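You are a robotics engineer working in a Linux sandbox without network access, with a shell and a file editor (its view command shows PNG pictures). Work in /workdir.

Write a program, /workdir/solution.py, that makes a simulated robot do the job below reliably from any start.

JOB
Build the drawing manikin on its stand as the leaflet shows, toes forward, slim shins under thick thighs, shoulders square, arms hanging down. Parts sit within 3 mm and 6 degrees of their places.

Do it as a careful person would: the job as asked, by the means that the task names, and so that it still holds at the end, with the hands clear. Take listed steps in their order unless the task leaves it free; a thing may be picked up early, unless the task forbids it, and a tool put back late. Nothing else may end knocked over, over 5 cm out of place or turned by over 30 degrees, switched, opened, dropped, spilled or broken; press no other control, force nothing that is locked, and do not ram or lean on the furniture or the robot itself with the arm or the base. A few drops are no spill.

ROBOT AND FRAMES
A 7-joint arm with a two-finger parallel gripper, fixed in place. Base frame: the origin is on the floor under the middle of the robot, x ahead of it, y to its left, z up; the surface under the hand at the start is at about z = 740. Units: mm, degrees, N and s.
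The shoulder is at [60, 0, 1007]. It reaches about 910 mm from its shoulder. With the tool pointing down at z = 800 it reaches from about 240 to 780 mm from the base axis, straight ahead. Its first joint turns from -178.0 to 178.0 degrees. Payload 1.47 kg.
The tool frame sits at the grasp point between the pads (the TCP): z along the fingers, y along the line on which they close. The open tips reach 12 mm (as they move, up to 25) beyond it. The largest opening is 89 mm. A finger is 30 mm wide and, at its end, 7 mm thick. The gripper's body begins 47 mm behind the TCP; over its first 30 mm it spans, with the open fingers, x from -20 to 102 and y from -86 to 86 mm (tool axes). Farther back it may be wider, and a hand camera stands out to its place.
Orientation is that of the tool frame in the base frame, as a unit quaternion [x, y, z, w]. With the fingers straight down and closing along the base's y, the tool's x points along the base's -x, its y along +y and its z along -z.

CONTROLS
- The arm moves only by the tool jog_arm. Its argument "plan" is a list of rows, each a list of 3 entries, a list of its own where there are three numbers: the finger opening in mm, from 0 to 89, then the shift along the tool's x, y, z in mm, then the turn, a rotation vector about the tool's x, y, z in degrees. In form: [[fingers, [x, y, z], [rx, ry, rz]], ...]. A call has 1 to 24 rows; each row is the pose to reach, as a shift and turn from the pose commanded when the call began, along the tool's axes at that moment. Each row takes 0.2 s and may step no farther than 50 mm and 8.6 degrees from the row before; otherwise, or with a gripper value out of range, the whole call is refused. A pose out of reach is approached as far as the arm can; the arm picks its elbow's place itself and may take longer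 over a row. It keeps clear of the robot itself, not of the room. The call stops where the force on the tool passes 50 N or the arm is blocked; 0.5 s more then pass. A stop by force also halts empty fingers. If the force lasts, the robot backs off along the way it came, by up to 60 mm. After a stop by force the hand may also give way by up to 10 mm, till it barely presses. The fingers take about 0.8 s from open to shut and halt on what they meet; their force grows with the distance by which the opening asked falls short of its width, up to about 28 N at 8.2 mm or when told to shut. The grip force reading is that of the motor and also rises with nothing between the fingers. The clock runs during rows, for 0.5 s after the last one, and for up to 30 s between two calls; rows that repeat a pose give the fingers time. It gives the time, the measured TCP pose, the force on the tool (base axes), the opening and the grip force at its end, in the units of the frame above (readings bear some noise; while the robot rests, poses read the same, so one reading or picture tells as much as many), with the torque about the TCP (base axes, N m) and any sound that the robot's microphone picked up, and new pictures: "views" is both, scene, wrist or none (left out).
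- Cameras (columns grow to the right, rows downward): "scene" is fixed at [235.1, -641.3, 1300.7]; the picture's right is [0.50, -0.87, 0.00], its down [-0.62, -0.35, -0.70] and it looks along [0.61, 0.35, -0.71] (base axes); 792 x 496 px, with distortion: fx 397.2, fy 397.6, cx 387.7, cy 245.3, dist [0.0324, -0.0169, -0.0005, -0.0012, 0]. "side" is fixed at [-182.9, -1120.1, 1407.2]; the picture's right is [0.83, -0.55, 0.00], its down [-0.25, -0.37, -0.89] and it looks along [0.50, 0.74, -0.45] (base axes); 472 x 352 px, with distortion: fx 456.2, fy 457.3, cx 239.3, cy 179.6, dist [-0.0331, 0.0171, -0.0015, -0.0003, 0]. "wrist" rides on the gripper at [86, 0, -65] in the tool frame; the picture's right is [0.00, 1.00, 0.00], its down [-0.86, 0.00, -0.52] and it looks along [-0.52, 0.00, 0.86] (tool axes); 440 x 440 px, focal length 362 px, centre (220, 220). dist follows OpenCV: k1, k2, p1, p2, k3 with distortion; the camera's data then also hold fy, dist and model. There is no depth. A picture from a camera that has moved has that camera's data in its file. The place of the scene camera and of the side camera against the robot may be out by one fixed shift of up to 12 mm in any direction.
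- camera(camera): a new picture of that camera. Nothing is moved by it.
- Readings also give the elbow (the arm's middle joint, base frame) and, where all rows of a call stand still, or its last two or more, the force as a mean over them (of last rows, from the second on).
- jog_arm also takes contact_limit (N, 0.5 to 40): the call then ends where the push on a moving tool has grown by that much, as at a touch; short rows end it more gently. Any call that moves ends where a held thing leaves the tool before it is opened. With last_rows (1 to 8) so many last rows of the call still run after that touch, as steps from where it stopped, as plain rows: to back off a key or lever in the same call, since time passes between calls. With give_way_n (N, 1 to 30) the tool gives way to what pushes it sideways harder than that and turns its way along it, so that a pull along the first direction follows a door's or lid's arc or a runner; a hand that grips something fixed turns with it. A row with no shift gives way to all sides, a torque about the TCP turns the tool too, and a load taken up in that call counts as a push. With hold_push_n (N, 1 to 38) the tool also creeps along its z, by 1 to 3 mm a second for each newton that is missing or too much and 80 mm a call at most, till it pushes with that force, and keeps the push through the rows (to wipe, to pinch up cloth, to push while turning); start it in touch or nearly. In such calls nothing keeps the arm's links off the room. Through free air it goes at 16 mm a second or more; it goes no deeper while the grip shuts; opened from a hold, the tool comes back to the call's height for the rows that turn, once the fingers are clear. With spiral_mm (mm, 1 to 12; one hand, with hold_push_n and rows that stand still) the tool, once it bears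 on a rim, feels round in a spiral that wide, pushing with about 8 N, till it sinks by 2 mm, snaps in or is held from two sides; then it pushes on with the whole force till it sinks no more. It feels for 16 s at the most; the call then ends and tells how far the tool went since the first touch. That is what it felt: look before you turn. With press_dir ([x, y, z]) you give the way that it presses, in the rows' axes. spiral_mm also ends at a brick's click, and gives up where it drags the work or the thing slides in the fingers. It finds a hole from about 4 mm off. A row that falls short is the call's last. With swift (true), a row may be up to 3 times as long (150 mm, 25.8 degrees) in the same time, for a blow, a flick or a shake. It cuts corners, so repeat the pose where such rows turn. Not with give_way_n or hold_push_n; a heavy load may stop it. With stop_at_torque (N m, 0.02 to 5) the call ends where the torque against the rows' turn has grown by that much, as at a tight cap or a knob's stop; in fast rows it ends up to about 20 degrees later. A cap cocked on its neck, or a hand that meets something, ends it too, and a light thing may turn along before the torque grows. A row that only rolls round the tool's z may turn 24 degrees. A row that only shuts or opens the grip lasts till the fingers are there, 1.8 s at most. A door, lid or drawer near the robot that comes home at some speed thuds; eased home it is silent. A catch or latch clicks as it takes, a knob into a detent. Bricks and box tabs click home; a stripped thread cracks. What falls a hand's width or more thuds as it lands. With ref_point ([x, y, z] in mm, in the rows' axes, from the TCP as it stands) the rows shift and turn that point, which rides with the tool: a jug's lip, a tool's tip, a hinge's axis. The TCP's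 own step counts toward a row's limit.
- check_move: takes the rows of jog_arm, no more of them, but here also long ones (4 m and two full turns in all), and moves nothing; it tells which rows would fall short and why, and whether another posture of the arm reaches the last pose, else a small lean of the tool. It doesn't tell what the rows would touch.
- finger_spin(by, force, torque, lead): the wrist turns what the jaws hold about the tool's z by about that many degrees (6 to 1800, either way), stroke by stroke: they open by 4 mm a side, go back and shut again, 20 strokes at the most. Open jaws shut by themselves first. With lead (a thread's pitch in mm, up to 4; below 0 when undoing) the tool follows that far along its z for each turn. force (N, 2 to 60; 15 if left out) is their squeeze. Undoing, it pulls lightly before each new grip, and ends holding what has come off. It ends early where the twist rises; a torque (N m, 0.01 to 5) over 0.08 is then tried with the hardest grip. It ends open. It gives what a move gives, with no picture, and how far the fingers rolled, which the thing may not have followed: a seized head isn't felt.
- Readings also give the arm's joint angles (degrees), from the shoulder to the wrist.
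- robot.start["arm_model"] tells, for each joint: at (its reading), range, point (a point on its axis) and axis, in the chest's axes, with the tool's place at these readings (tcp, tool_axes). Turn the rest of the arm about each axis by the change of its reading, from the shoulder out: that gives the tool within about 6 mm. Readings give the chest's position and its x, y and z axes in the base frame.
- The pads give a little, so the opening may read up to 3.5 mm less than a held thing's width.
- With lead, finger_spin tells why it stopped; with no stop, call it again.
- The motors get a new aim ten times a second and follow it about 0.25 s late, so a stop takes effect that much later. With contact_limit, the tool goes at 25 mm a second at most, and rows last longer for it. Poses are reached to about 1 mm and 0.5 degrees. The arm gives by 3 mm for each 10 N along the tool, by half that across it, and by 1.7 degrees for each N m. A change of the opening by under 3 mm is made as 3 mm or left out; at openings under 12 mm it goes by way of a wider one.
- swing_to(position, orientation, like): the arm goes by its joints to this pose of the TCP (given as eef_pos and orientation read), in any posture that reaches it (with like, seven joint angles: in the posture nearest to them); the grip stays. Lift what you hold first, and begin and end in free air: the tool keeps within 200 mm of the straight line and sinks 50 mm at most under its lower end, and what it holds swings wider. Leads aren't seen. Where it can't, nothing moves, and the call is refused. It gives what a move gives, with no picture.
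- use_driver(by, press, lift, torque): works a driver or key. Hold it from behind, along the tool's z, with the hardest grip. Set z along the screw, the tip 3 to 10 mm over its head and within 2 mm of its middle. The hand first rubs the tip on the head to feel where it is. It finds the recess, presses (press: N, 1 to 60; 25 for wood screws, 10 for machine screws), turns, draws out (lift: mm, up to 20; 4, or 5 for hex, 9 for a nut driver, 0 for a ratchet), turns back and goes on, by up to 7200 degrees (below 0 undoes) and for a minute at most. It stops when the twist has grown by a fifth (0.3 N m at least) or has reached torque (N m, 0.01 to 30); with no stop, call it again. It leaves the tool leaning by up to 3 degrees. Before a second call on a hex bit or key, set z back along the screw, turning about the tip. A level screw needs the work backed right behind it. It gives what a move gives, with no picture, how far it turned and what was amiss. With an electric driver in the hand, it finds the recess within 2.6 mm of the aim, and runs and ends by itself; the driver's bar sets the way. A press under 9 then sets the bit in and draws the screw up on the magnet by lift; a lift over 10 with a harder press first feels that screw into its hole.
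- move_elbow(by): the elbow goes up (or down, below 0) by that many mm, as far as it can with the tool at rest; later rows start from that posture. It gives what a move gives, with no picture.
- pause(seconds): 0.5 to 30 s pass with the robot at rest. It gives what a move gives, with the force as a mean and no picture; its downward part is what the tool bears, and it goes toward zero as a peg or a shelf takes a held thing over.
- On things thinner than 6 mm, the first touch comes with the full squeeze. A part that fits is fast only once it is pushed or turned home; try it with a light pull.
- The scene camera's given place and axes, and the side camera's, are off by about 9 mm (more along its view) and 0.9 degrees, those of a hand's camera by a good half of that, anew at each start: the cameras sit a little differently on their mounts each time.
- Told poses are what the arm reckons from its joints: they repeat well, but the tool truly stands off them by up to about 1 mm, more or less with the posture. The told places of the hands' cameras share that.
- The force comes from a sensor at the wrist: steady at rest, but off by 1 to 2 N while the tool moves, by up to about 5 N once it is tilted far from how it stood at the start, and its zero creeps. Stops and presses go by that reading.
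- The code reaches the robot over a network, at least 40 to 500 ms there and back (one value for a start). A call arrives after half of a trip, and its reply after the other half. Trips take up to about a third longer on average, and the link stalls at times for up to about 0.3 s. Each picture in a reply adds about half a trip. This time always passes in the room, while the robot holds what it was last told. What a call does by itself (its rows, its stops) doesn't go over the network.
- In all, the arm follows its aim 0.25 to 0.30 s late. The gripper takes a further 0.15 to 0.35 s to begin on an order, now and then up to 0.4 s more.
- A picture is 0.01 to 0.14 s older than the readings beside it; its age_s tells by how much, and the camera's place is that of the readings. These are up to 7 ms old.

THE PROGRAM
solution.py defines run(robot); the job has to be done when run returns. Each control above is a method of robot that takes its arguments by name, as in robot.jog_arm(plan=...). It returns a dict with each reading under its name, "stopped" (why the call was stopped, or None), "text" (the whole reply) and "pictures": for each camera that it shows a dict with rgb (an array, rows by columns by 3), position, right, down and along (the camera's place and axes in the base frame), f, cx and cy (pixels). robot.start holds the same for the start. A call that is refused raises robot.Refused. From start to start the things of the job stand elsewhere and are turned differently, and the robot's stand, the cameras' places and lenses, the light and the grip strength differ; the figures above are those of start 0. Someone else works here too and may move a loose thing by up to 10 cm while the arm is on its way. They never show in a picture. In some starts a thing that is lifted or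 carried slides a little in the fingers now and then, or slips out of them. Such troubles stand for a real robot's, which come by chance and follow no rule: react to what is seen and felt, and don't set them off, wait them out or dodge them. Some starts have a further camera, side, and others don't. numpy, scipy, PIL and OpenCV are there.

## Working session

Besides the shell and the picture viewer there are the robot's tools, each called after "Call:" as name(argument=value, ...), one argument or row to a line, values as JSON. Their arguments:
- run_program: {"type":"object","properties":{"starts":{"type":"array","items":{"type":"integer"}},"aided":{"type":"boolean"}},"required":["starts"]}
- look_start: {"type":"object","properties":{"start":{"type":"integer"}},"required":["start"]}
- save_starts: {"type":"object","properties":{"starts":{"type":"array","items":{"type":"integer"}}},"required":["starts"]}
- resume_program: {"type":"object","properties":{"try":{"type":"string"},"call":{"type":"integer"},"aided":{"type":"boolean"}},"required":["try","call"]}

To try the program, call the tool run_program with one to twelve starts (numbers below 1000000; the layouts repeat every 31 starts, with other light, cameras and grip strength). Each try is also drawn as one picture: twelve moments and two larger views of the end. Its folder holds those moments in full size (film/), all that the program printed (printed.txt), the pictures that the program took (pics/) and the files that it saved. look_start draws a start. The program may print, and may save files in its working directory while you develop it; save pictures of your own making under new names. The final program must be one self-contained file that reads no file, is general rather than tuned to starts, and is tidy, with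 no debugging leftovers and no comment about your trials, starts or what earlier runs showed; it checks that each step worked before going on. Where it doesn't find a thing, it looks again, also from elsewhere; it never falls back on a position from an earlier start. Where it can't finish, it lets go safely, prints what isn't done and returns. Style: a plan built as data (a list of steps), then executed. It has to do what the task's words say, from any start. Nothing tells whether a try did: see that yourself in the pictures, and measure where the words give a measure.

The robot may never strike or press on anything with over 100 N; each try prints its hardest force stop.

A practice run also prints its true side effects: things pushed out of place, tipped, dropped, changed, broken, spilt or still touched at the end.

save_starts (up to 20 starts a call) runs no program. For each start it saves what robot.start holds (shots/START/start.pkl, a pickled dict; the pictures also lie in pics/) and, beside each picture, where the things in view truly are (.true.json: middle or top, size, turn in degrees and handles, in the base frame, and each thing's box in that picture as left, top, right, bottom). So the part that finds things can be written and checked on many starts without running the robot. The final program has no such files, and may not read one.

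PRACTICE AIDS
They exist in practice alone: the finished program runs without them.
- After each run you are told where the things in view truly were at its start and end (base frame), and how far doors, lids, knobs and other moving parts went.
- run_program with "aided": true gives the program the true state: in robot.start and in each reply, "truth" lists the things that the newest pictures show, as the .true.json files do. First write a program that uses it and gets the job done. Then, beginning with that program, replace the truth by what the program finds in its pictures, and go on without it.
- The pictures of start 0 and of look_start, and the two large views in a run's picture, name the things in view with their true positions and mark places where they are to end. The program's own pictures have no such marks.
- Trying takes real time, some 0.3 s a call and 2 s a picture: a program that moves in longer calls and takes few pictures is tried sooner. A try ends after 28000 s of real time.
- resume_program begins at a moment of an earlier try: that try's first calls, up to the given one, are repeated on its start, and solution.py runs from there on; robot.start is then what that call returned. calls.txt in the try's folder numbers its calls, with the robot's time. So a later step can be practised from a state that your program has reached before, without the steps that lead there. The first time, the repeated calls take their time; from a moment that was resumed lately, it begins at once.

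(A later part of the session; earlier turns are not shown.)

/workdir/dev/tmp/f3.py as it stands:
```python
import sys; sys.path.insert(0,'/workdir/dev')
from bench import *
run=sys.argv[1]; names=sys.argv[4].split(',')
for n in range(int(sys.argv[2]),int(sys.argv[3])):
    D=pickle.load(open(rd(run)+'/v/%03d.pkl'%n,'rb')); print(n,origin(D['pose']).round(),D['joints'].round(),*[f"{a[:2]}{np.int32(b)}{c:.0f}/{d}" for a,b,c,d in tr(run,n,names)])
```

View /tmp/a.png

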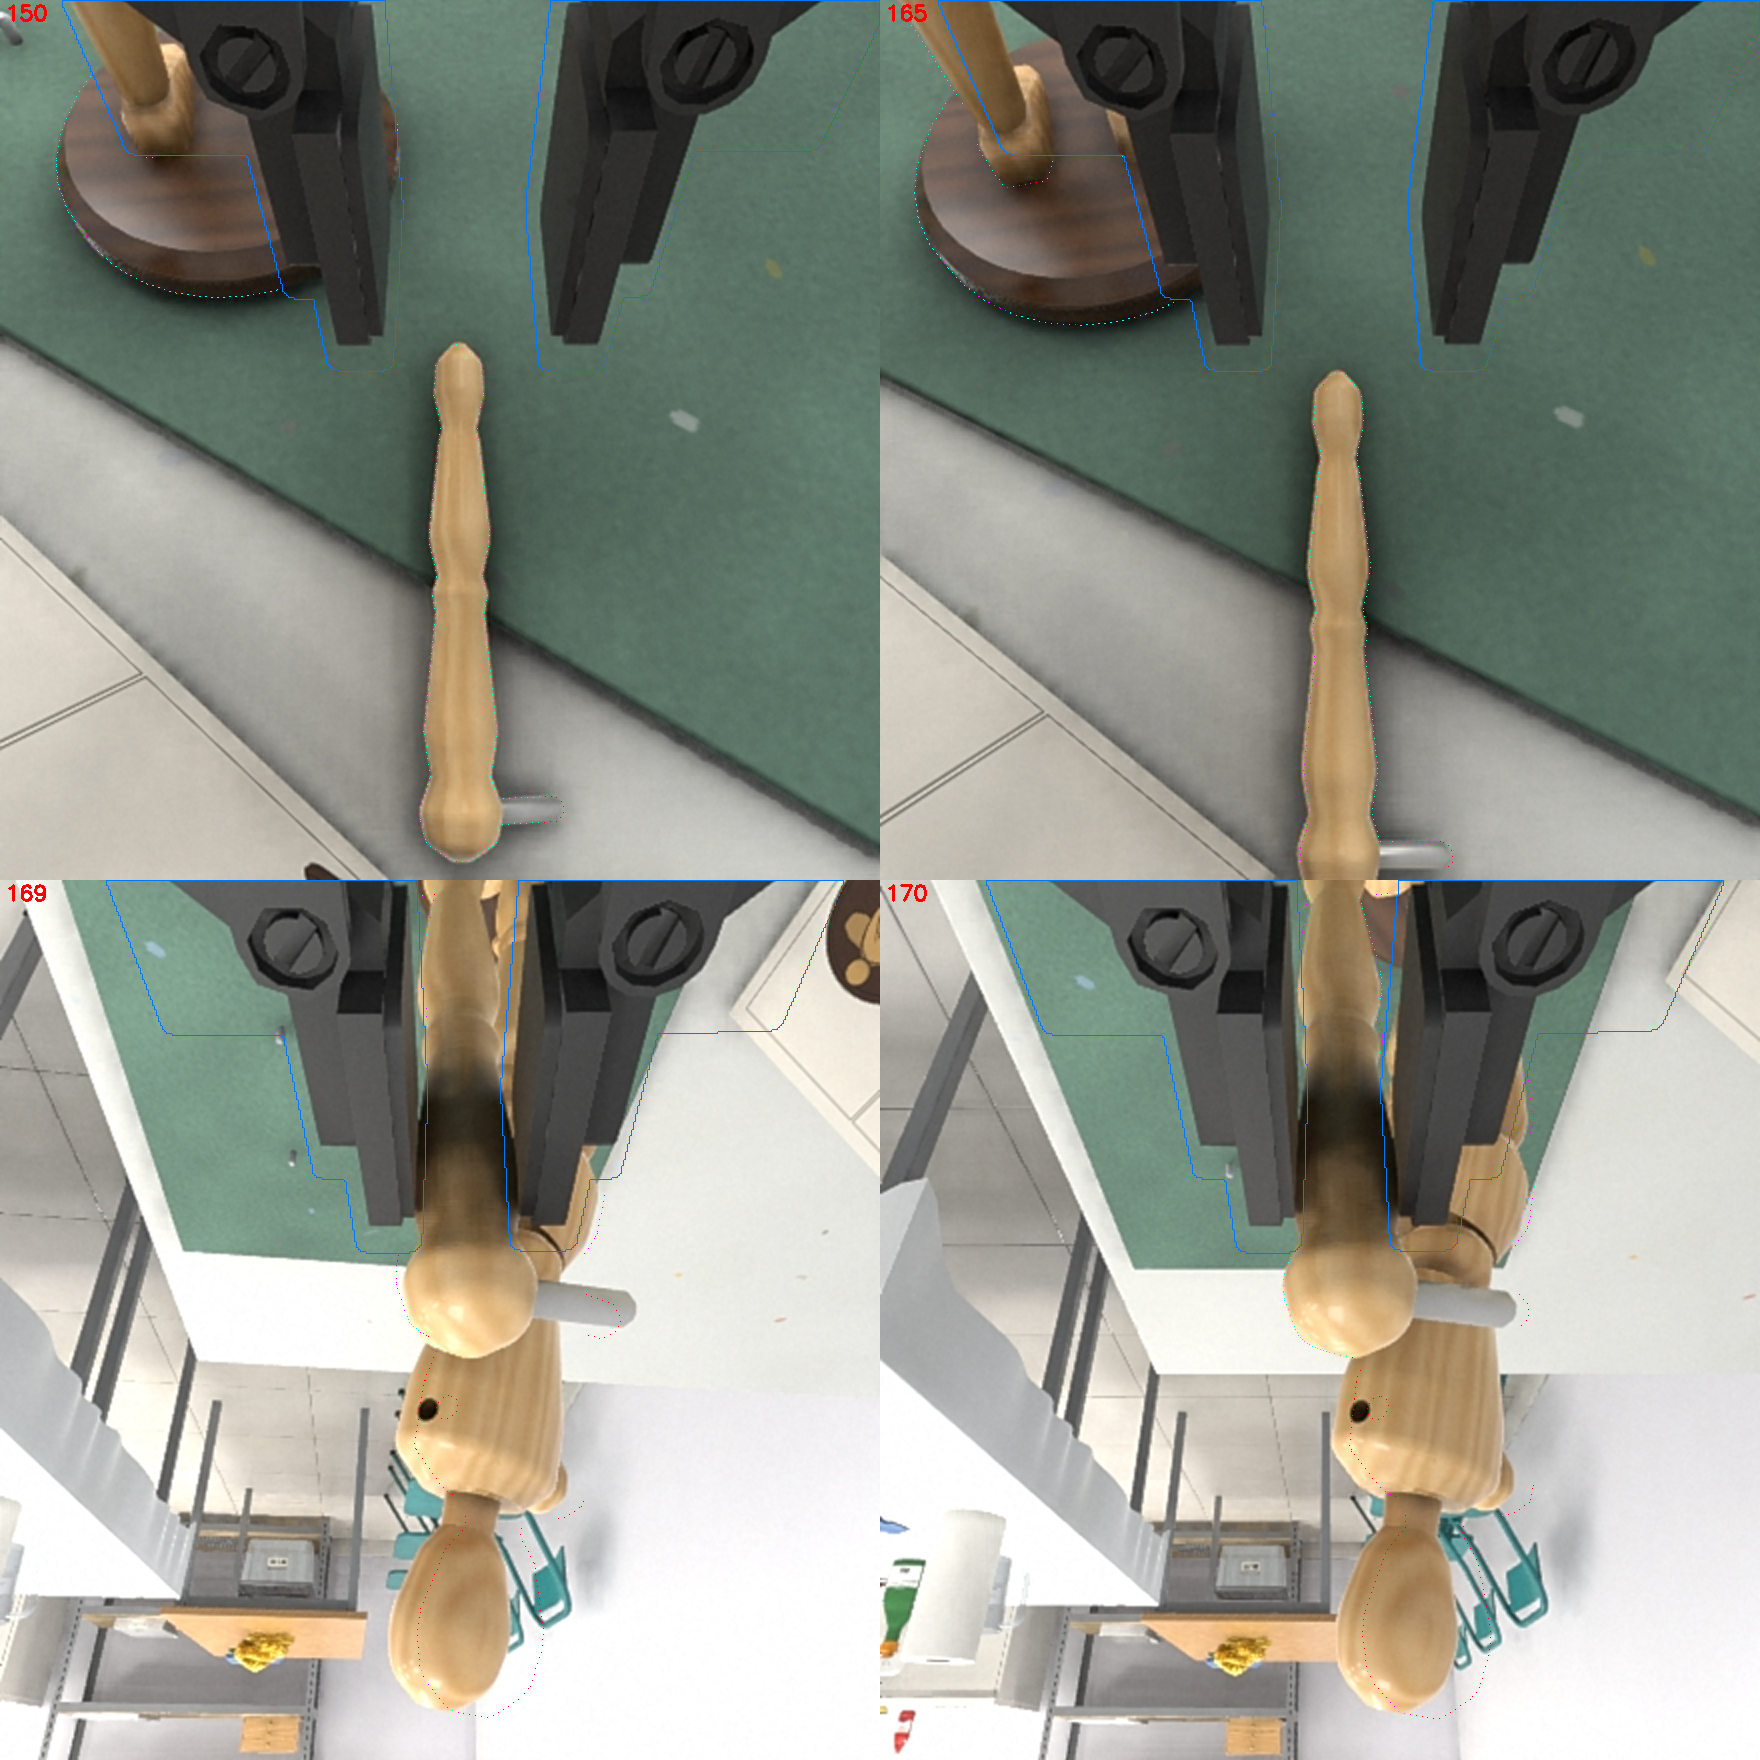

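```bash
cd /workdir/runs; for d in 031_* 032_*; do awk -v d=$d '/ take /{if(t!="")print d,t,w,"ok"; t=""; if($4=="arm"){split($0,a,/[][]/); t=$5" ["a[2]"]"; w=""}} / width /{w=$4} /TROUBLE/{ if(t!=""){ $1="";$2="";$3=""; print d,t,w,$0; t=""} else if ($0~/slipped/) print d, "      other:", $5,$6,$7} END{if(t!="")print d,t,w,"ok"}' $d/notes.txt; done | cut -c1-150
```

```text
031_start1       other: head slipped in
031_start10       other: head slipped in
031_start13       other: foot slipped in
031_start14 33.96 [  5.56 -20.76  73.   -58.11 -75.73 -58.11] 16.40 ok
031_start14 37.44 [  5.18  19.31  73.    58.11 -75.73  58.11] 16.10 ok
031_start2       other: foot slipped in
031_start2       other: head slipped in
031_start20 37.90 [  5.56 -20.76  73.   -58.11 -75.73 -58.11] 16.40 ok
031_start20 76.77 [  5.81  21.69  66.98  48.64 -63.39  63.39] 16.40 ok
031_start20 44.06 [  5.18  19.31  73.    58.11 -75.73  58.11] 16.00 ok
031_start20 81.17 [  5.81 -21.69  79.02 -67.42 -87.87 -51.74] 15.60 ok
031_start21       other: foot slipped in
031_start21       other: hips slipped in
031_start21       other: chest slipped in
031_start25 37.47 [  5.56 -20.76  73.   -58.11 -75.73 -58.11] 16.70 ok
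031_start3 34.40 [  5.18 -19.31  73.   -58.11 -75.73 -58.11] 16.80 ok
031_start3 45.71 [  6.02  22.45  73.    58.11 -75.73  58.11] 16.80 ok
031_start30 41.59 [  5.56 -20.76  73.   -58.11 -75.73 -58.11] 16.30 ok
031_start30 40.74 [  5.18  19.31  73.    58.11 -75.73  58.11] 16.30    the right arm does not go home
031_start30 45.46 [  5.56  20.76  73.    58.11 -75.73  58.11] 15.60    the right arm did not stay in its place
031_start30 44.69 [  6.02 -22.45  73.   -58.11 -75.73 -58.11] 16.70 ok
031_start7       other: thigh slipped in
031_start7 39.73 [  5.56 -20.76  73.   -58.11 -75.73 -58.11] 16.80 ok
031_start7 46.57 [  5.56  20.76  73.    58.11 -75.73  58.11] 16.80 ok
031_start8 37.66 [  5.56 -20.76  73.   -58.11 -75.73 -58.11] 16.80 ok
031_start8 48.49 [  5.56  20.76  73.    58.11 -75.73  58.11] 16.80 ok
032_start1       other: shin slipped in
032_start1       other: hips slipped in
032_start1       other: hips slipped in
032_start1       other: hips slipped in
032_start1 136.65 [ -0.   -24.78  75.68 -58.11 -58.11 -75.73] 14.40    the arm slipped in the fingers
032_start1 65.63 [  5.56  20.76  73.    58.11 -75.73  58.11] 16.60 ok
032_start1 144.50 [  0.    23.24  73.    69.28 -69.28  69.28] 16.30 ok
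032_start1 64.09 [  0.    21.49  73.    69.28 -69.28  69.28] 16.30 ok
032_start1 140.91 [  5.56  20.76  73.    58.11 -75.73  58.11] 16.60    there is no good grip on the arm
032_start1 67.76 [  0.    21.49  73.    69.28 -69.28  69.28] 16.00 ok
032_start1 103.72 [  0.    21.49  73.    69.28 -69.28  69.28] 16.60 ok
032_start1 62.16 [  0.    21.49  73.    69.28 -69.28  69.28] 16.30 ok
032_start1 99.69 [  0.    21.49  73.    69.28 -69.28  69.28] 16.30    there is no good grip on the arm
032_start1 73.39 [  0.    21.49  73.    69.28 -69.28  69.28] 16.60 ok
032_start1 26.11 [  5.56  20.76  73.    58.11 -75.73  58.11] 16.60 ok
032_start1 66.47 [  5.18  19.31  73.    58.11 -75.73  58.11] 16.60 ok
032_start1 27.57 [  5.56  20.76  73.    58.11 -75.73  58.11] 16.60    there is no good grip on the arm
032_start10       other: foot slipped in
032_start10       other: waist ball slipped
032_start10 57.32 [  0.   -21.49  73.   -69.28 -69.28 -69.28] 16.30 ok
032_start10 57.94 [  6.02  22.45  73.    58.11 -75.73  58.11] 16.30    the arm slipped in the fingers
032_start10 71.92 [  5.37 -20.06  39.44 -48.64 -63.39 -63.39] 0.00    the fingers missed the arm
032_start10 78.80 [ -0.   -20.12  30.29 -58.11 -58.11 -75.73] 13.70 ok
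032_start10 50.93 [ 10.   -17.32 100.   -46.72 -80.93 -46.72] 17.00    the figure is not as it was left
032_start10       other: arm slipped in
032_start10 97.45 [ 11.62 -20.13 100.   -46.72 -80.93 -46.72] 18.50    the right arm did not stay in its place
032_start11       other: thigh slipped in
032_start11 48.36 [  0.    21.49  73.    69.28 -69.28  69.28] 16.50 ok
032_start11 58.93 [  6.02 -22.45  73.   -58.11 -75.73 -58.11] 15.90    the right arm does not go home
032_start11 49.16 [  0.   -21.49  73.   -69.28 -69.28 -69.28] 15.90 ok
032_start13 193.31 [ -6.02 -22.45  73.   -80.18 -61.52 -80.18]     the arm is not where it was
032_start13 71.65 [  0.   -23.24  73.   -69.28 -69.28 -69.28] 16.30 ok
032_start13 48.36 [  5.56  20.76  73.    58.11 -75.73  58.11] 16.60 ok
032_start15 44.82 [  0.   -21.49  73.   -69.28 -69.28 -69.28] 15.90 ok
032_start15 54.30 [  0.    23.24  73.    69.28 -69.28  69.28] 16.50 ok
032_start15 76.33 [  6.02 -22.45  73.   -58.11 -75.73 -58.11] 15.10 ok
032_start15 71.04 [  5.81 -21.69  79.02 -67.42 -87.87 -51.74] 16.50 ok
032_start15 84.48 [  10.25   17.76   80.77   69.18 -119.82   28.65] 15.70    not in place: right arm
032_start16 147.99 [ -5.56 -20.77 100.   -80.18 -61.52 -80.18]     the arm is not where it was
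032_start16 39.95 [  5.56 -20.76  73.   -58.11 -75.73 -58.11] 16.30 ok
032_start16 34.26 [  5.18  19.31  73.    58.11 -75.73  58.11] 16.80 ok
032_start17 49.80 [  0.   -23.24  73.   -69.28 -69.28 -69.28] 16.40 ok
032_start17 58.37 [  0.    21.49  73.    69.28 -69.28  69.28] 16.40 ok
032_start18       other: shin slipped in
032_start18       other: shin slipped in
032_start18       other: thigh slipped in
032_start18       other: hips slipped in
032_start18       other: hips slipped in
032_start18 53.59 [  6.02  22.45  73.    58.11 -75.73  58.11] 16.10 ok
032_start18 45.75 [  5.56 -20.76  73.   -58.11 -75.73 -58.11] 16.80 ok
032_start19       other: foot slipped in
032_start19 152.51 [ -0.   -21.49  45.   -69.28 -69.28 -69.28] 16.30 ok
032_start19 53.97 [  6.02 -22.45  73.   -58.11 -75.73 -58.11] 16.30 ok
032_start19 67.46 [  0.    21.49  73.    69.28 -69.28  69.28] 16.30 ok
032_start19 78.66 [  10.25   17.76   80.77   69.18 -119.82   28.65] 15.20 ok
032_start19 83.53 [  10.25   17.76   80.77   69.18 -119.82   28.65] 15.60    not in place: right arm
032_start2 46.44 [  0.   -21.49  73.   -69.28 -69.28 -69.28] 16.30 ok
032_start2 53.39 [  0.    23.24  73.    69.28 -69.28  69.28] 16.30 ok
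032_start2 81.18 [  10.25  -17.76   80.77  -69.18 -119.82  -28.65] 15.60 ok
032_start2 71.39 [  5.81 -21.69  79.02 -67.42 -87.87 -51.74] 0.00    the fingers missed the arm
032_start2 83.58 [  10.25  -17.76   80.77  -69.18 -119.82  -28.65] 15.60    not in place: left arm, right arm
032_start2 75.80 [  5.81 -21.69  79.02 -67.42 -87.87 -51.74] 0.00    the fingers missed the arm
032_start2 84.89 [  10.25  -17.76   80.77  -69.18 -119.82  -28.65] 15.60 ok
032_start2 76.53 [  5.37 -20.06  78.56 -67.42 -87.87 -51.74] 0.00    the fingers missed the arm
032_start21       other: foot slipped in
032_start21       other: head slipped in
032_start21 44.34 [  6.02 -22.45  73.   -58.11 -75.73 -58.11] 16.00 ok
032_start21 46.31 [  5.56  20.76  73.    58.11 -75.73  58.11] 16.80 ok
032_start25 57.10 [  0.   -23.24  73.   -69.28 -69.28 -69.28] 16.40 ok
032_start25 31.56 [  0.    21.49  73.    69.28 -69.28  69.28] 16.40 ok
032_start25 62.85 [  5.56  20.76  73.    58.11 -75.73  58.11] 16.70 ok
```

```bash
cd /workdir/dev; export OMP_NUM_THREADS=1; grep -B2 -A3 "not where it was" ../runs/032_start1[36]/notes.txt | cut -c1-200; grep -B16 -A3 "does not go on its pin" ../runs/032_start21/notes.txt | cut -c1-200
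```

```text
../runs/032_start13/notes.txt-1260  76 STEP left arm
../runs/032_start13/notes.txt-1289  77 take arm 193.31 56.25 [ -6.02 -22.45  73.   -80.18 -61.52 -80.18] [-1.9   2.16  0.2 ] 1.00 195.00
../runs/032_start13/notes.txt:1289  77 TROUBLE the arm is not where it was
../runs/032_start13/notes.txt-1289  77 STEP free hand
../runs/032_start13/notes.txt-1291  77 STEP overview
../runs/032_start13/notes.txt-1406  91 filled left foot 0.99
--
../runs/032_start16/notes.txt-1266  76 STEP left arm
../runs/032_start16/notes.txt-1292  77 take arm 147.99 47.50 [ -5.56 -20.77 100.   -80.18 -61.52 -80.18] [-1.29  2.18  0.27] 1.00 174.00
../runs/032_start16/notes.txt:1292  77 TROUBLE the arm is not where it was
../runs/032_start16/notes.txt-1292  77 STEP free hand
../runs/032_start16/notes.txt-1295  77 STEP overview
../runs/032_start16/notes.txt-1410  91 filled left foot 0.99
2023  98 peck [1.5 0. ] [ 0.62 -0.37 -0.1 ]
2036  98 peck [-1.5  0. ] [-0.69  0.48  0.4 ]
2049  98 peck [0.75 1.3 ] [ 0.22  1.3  -0.1 ]
2063  98 peck [-0.75 -1.3 ] [-0.39 -1.19  0.2 ]
2076  98 peck [-0.75  1.3 ] [-1.2   1.43  0.4 ]
2091  98 peck [ 0.75 -1.3 ] [ 0.86 -1.55 -0.1 ]
2104  98 peck [2.9 0. ] [ 2.89 -0.   -0.4 ]
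2116  98 peck [-2.9  0. ] [-2.7   0.45  0.6 ]
2129  98 peck [2.35 1.7 ] [ 2.12  1.42 -0.5 ]
2142  98 peck [-2.35 -1.7 ] [-1.54 -0.82  0.5 ]
2154  98 peck [-2.35  1.7 ] [-2.26  1.    0.5 ]
2167  98 peck [ 2.35 -1.7 ] [ 2.33 -1.18 -0.4 ]
2180  98 peck [0.9  2.76] [ 0.56  2.74 -0.2 ]
2193  98 peck [-0.9  -2.76] [-1.04 -2.48  0.3 ]
2205  98 peck [-0.9   2.76] [-0.86  2.78  0.1 ]
2218  98 peck [ 0.9  -2.76] [ 0.74 -3.07  0.  ]
2226  98 TROUBLE the chest does not go on its pin
2226  98 STEP free hand
2232  99 load chest [-4.94 -0.29 -1.07 -1.18 -0.41 -0.66] 0.88 -0.73 75.00
2272  99 STEP overview
```

```bash
cd /workdir/dev; export OMP_NUM_THREADS=1; sed -n '/STEP chest/,/STEP head/p' ../runs/032_start21/notes.txt | grep -v -E "filled|peck" | cut -c1-200; python tmp/f3.py 032_21 89 100 chest,hips; python rv.py 032_21 92 98 99 ; cp /tmp/a.png /tmp/b.png; python rv.py 032_13 77; python tmp/f3.py 032_13 77 78 arm
```

```text
1509  88 STEP chest
1520  89 take chest 63.86 40 [   0.     -4.09   51.09 -110.4  -110.4   -29.58] [0.4  0.54 0.  ] 1.00 236.00
1531  89 width 61.20 [-0.2  -0.32  0.11]
1546  90 load chest [-0.37 -0.7  -1.32  2.22 -0.79  5.43] 0.84 -0.80 84.00
1553  91 load chest [-0.09  0.58 -1.48 -0.36 -1.07 -4.15] 0.92 -0.44 142.00
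1559  92 load chest [-2.19 -0.08 -0.55  0.12 -0.34 -0.14] 1.00 -0.16 179.00
1561  92 sight 3 ((hips [ 0.49 -0.5   0.35  0.75 -0.56  1.58] 1.00 71.00))
1561  92 pins [ 1.38 -0.27 14.34] 0
1672  93 load chest [-1.58 -1.03 -2.11  1.04  1.52  5.77] 0.74 -0.43 72.00
1679  94 load chest [-0.24  0.97 -2.77 -0.51 -0.28 -7.19] 0.80 -0.63 78.00
1686  95 load chest [-4.11 -0.1  -1.18 -0.02  0.5  -0.18] 0.95 0.09 177.00
1686  95 sight 3 ((hips [ 0.18 -0.16  0.25 -0.17 -0.03  0.84] 0.99 74.00))
1686  95 pins [-0.03  0.14 14.25] 0
1944  96 load chest [-6.19 -0.06 -0.49  0.2  10.24 -0.01] 0.88 0.65 177.00
1966  97 load chest [-6.15 -0.02 -0.65  0.05 10.14  0.29] 0.93 0.65 187.00
1984  98 load chest [-4.87 -0.33 -1.13 -1.49 -0.28 -1.16] 0.89 -0.65 84.00
1985  98 sight 3 ((hips [ 0.6  -0.53  0.36  0.23 -0.32  0.31] 0.95 71.00))
1985  98 pins [ 0.82  0.16 14.36] 0
2226  98 TROUBLE the chest does not go on its pin
2226  98 STEP free hand
2232  99 load chest [-4.94 -0.29 -1.07 -1.18 -0.41 -0.66] 0.88 -0.73 75.00
2272  99 STEP overview
2403 113 patch 318 arm [214.47 637.28 757.93] [-0.06  1.    0.03] 1.06 1.00
2413 113 patch 281 arm [773.74  79.01 758.4 ] [-0.07 -1.    0.02] 1.08 1.00
2415 113 patch 246 chest [472.47 205.16 781.78] [-0. -0.  1.] 1.07 1.00
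2419 113 patch 50 head [594.97  96.62 778.64] [ 0. -0.  1.] 1.00 1.00
2421 113 stock [-4.    1.88 -2.07  0.04  0.29  0.22] [484.57 349.59 749.  ] [518.72 416.2  749.     0.    -0.   -94.35] () (stand left foot right foot left shin right shin left thigh right thigh hips 
2421 113 STEP stand
2421 113 STEP chest
2453 114 take chest 13.05 0 [   2.03    0.     51.57   -0.   -165.     -0.  ] [-0.16  0.26  0.  ] 1.00 253.00
2463 114 width 39.20 [ 0.03 -0.59 -0.06]
2485 115 load chest [ 0.06  0.09 -0.27  0.26  0.6  -0.5 ] 0.83 0.26 104.00
2497 116 load chest [ 0.07  0.03 -0.21 -0.03  0.73 -0.15] 0.67 0.20 63.00
2514 117 load chest [-0.22 -0.02 -0.28 -0.08  0.25  0.17] 0.65 0.14 35.00
2514 117 sight 3 ((hips [ 1.03 -0.12 -0.03 -0.54  0.07  0.59] 0.98 82.00))
2514 117 pins [-0.43  1.15 13.96] 0
2547 117 seat 4 [-0.98  0.24 -0.2  -0.07  0.11  0.13]
2556 118 load chest [-0.32  0.04 -0.24 -0.12  0.11 -0.06] 0.71 0.08 35.00
2556 118 seated [-0.95  0.35 -0.26  0.02  0.13  0.34]
2569 119 after chest [-0.88  0.51  0.11  0.02 -0.28  0.26] (1.15 0.38) 0.99 203.00
2569 119 STEP head
89 [781. 193. 872.] [ 17.  43.  -1.  82. -16.  27.  30.] hi[519 417 967]86/0 ch[813 193 787]88/0
90 [ 510.  362. 1094.] [ 45.   4.   1. 100. -27.  59.  62.] hi[519 417 967]86/0 ch[ 512  362 1079]86/3
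91 [ 519.  472. 1094.] [ 53.  23.   1.  73. -27.  69.  65.] hi[519 417 967]86/0 ch[ 521  472 1079]86/3
92 [ 514.  418. 1094.] [ 50.  13.   0.  88. -27.  64.  64.] hi[519 417 967]86/0 ch[ 516  417 1080]86/3
93 [ 510.  362. 1094.] [ 47.   4.  -0. 100. -27.  59.  62.] hi[519 417 967]86/0 ch[ 510  363 1079]86/6
94 [ 519.  472. 1095.] [ 52.  23.   2.  73. -28.  69.  66.] hi[519 417 967]86/0 ch[ 519  472 1080]86/6
95 [ 515.  417. 1094.] [ 49.  13.   2.  88. -28.  63.  64.] hi[519 417 967]86/0 ch[ 515  418 1080]86/6
96 [ 510.  362. 1094.] [ 45.   4.   2. 100. -27.  59.  62.] hi[519 417 967]86/0 ch[ 509  363 1078]85/9
97 [ 519.  472. 1094.] [ 54.  24.   0.  73. -27.  69.  65.] hi[519 417 967]86/0 ch[ 518  472 1078]85/9
98 [ 514.  417. 1094.] [ 51.  13.  -0.  88. -27.  64.  64.] hi[519 417 967]86/0 ch[ 514  417 1078]85/9
99 [ 520.  418. 1094.] [ 49.  13.   1.  89. -27.  61.  65.] hi[519 417 967]86/0 ch[ 519  419 1078]85/10
77 [763. 150. 877.] [ 15.  53.  -1.  54.  -8.  67. -28.] ar[228 687 755]135/88 ar[767 140 755]-45/88
```

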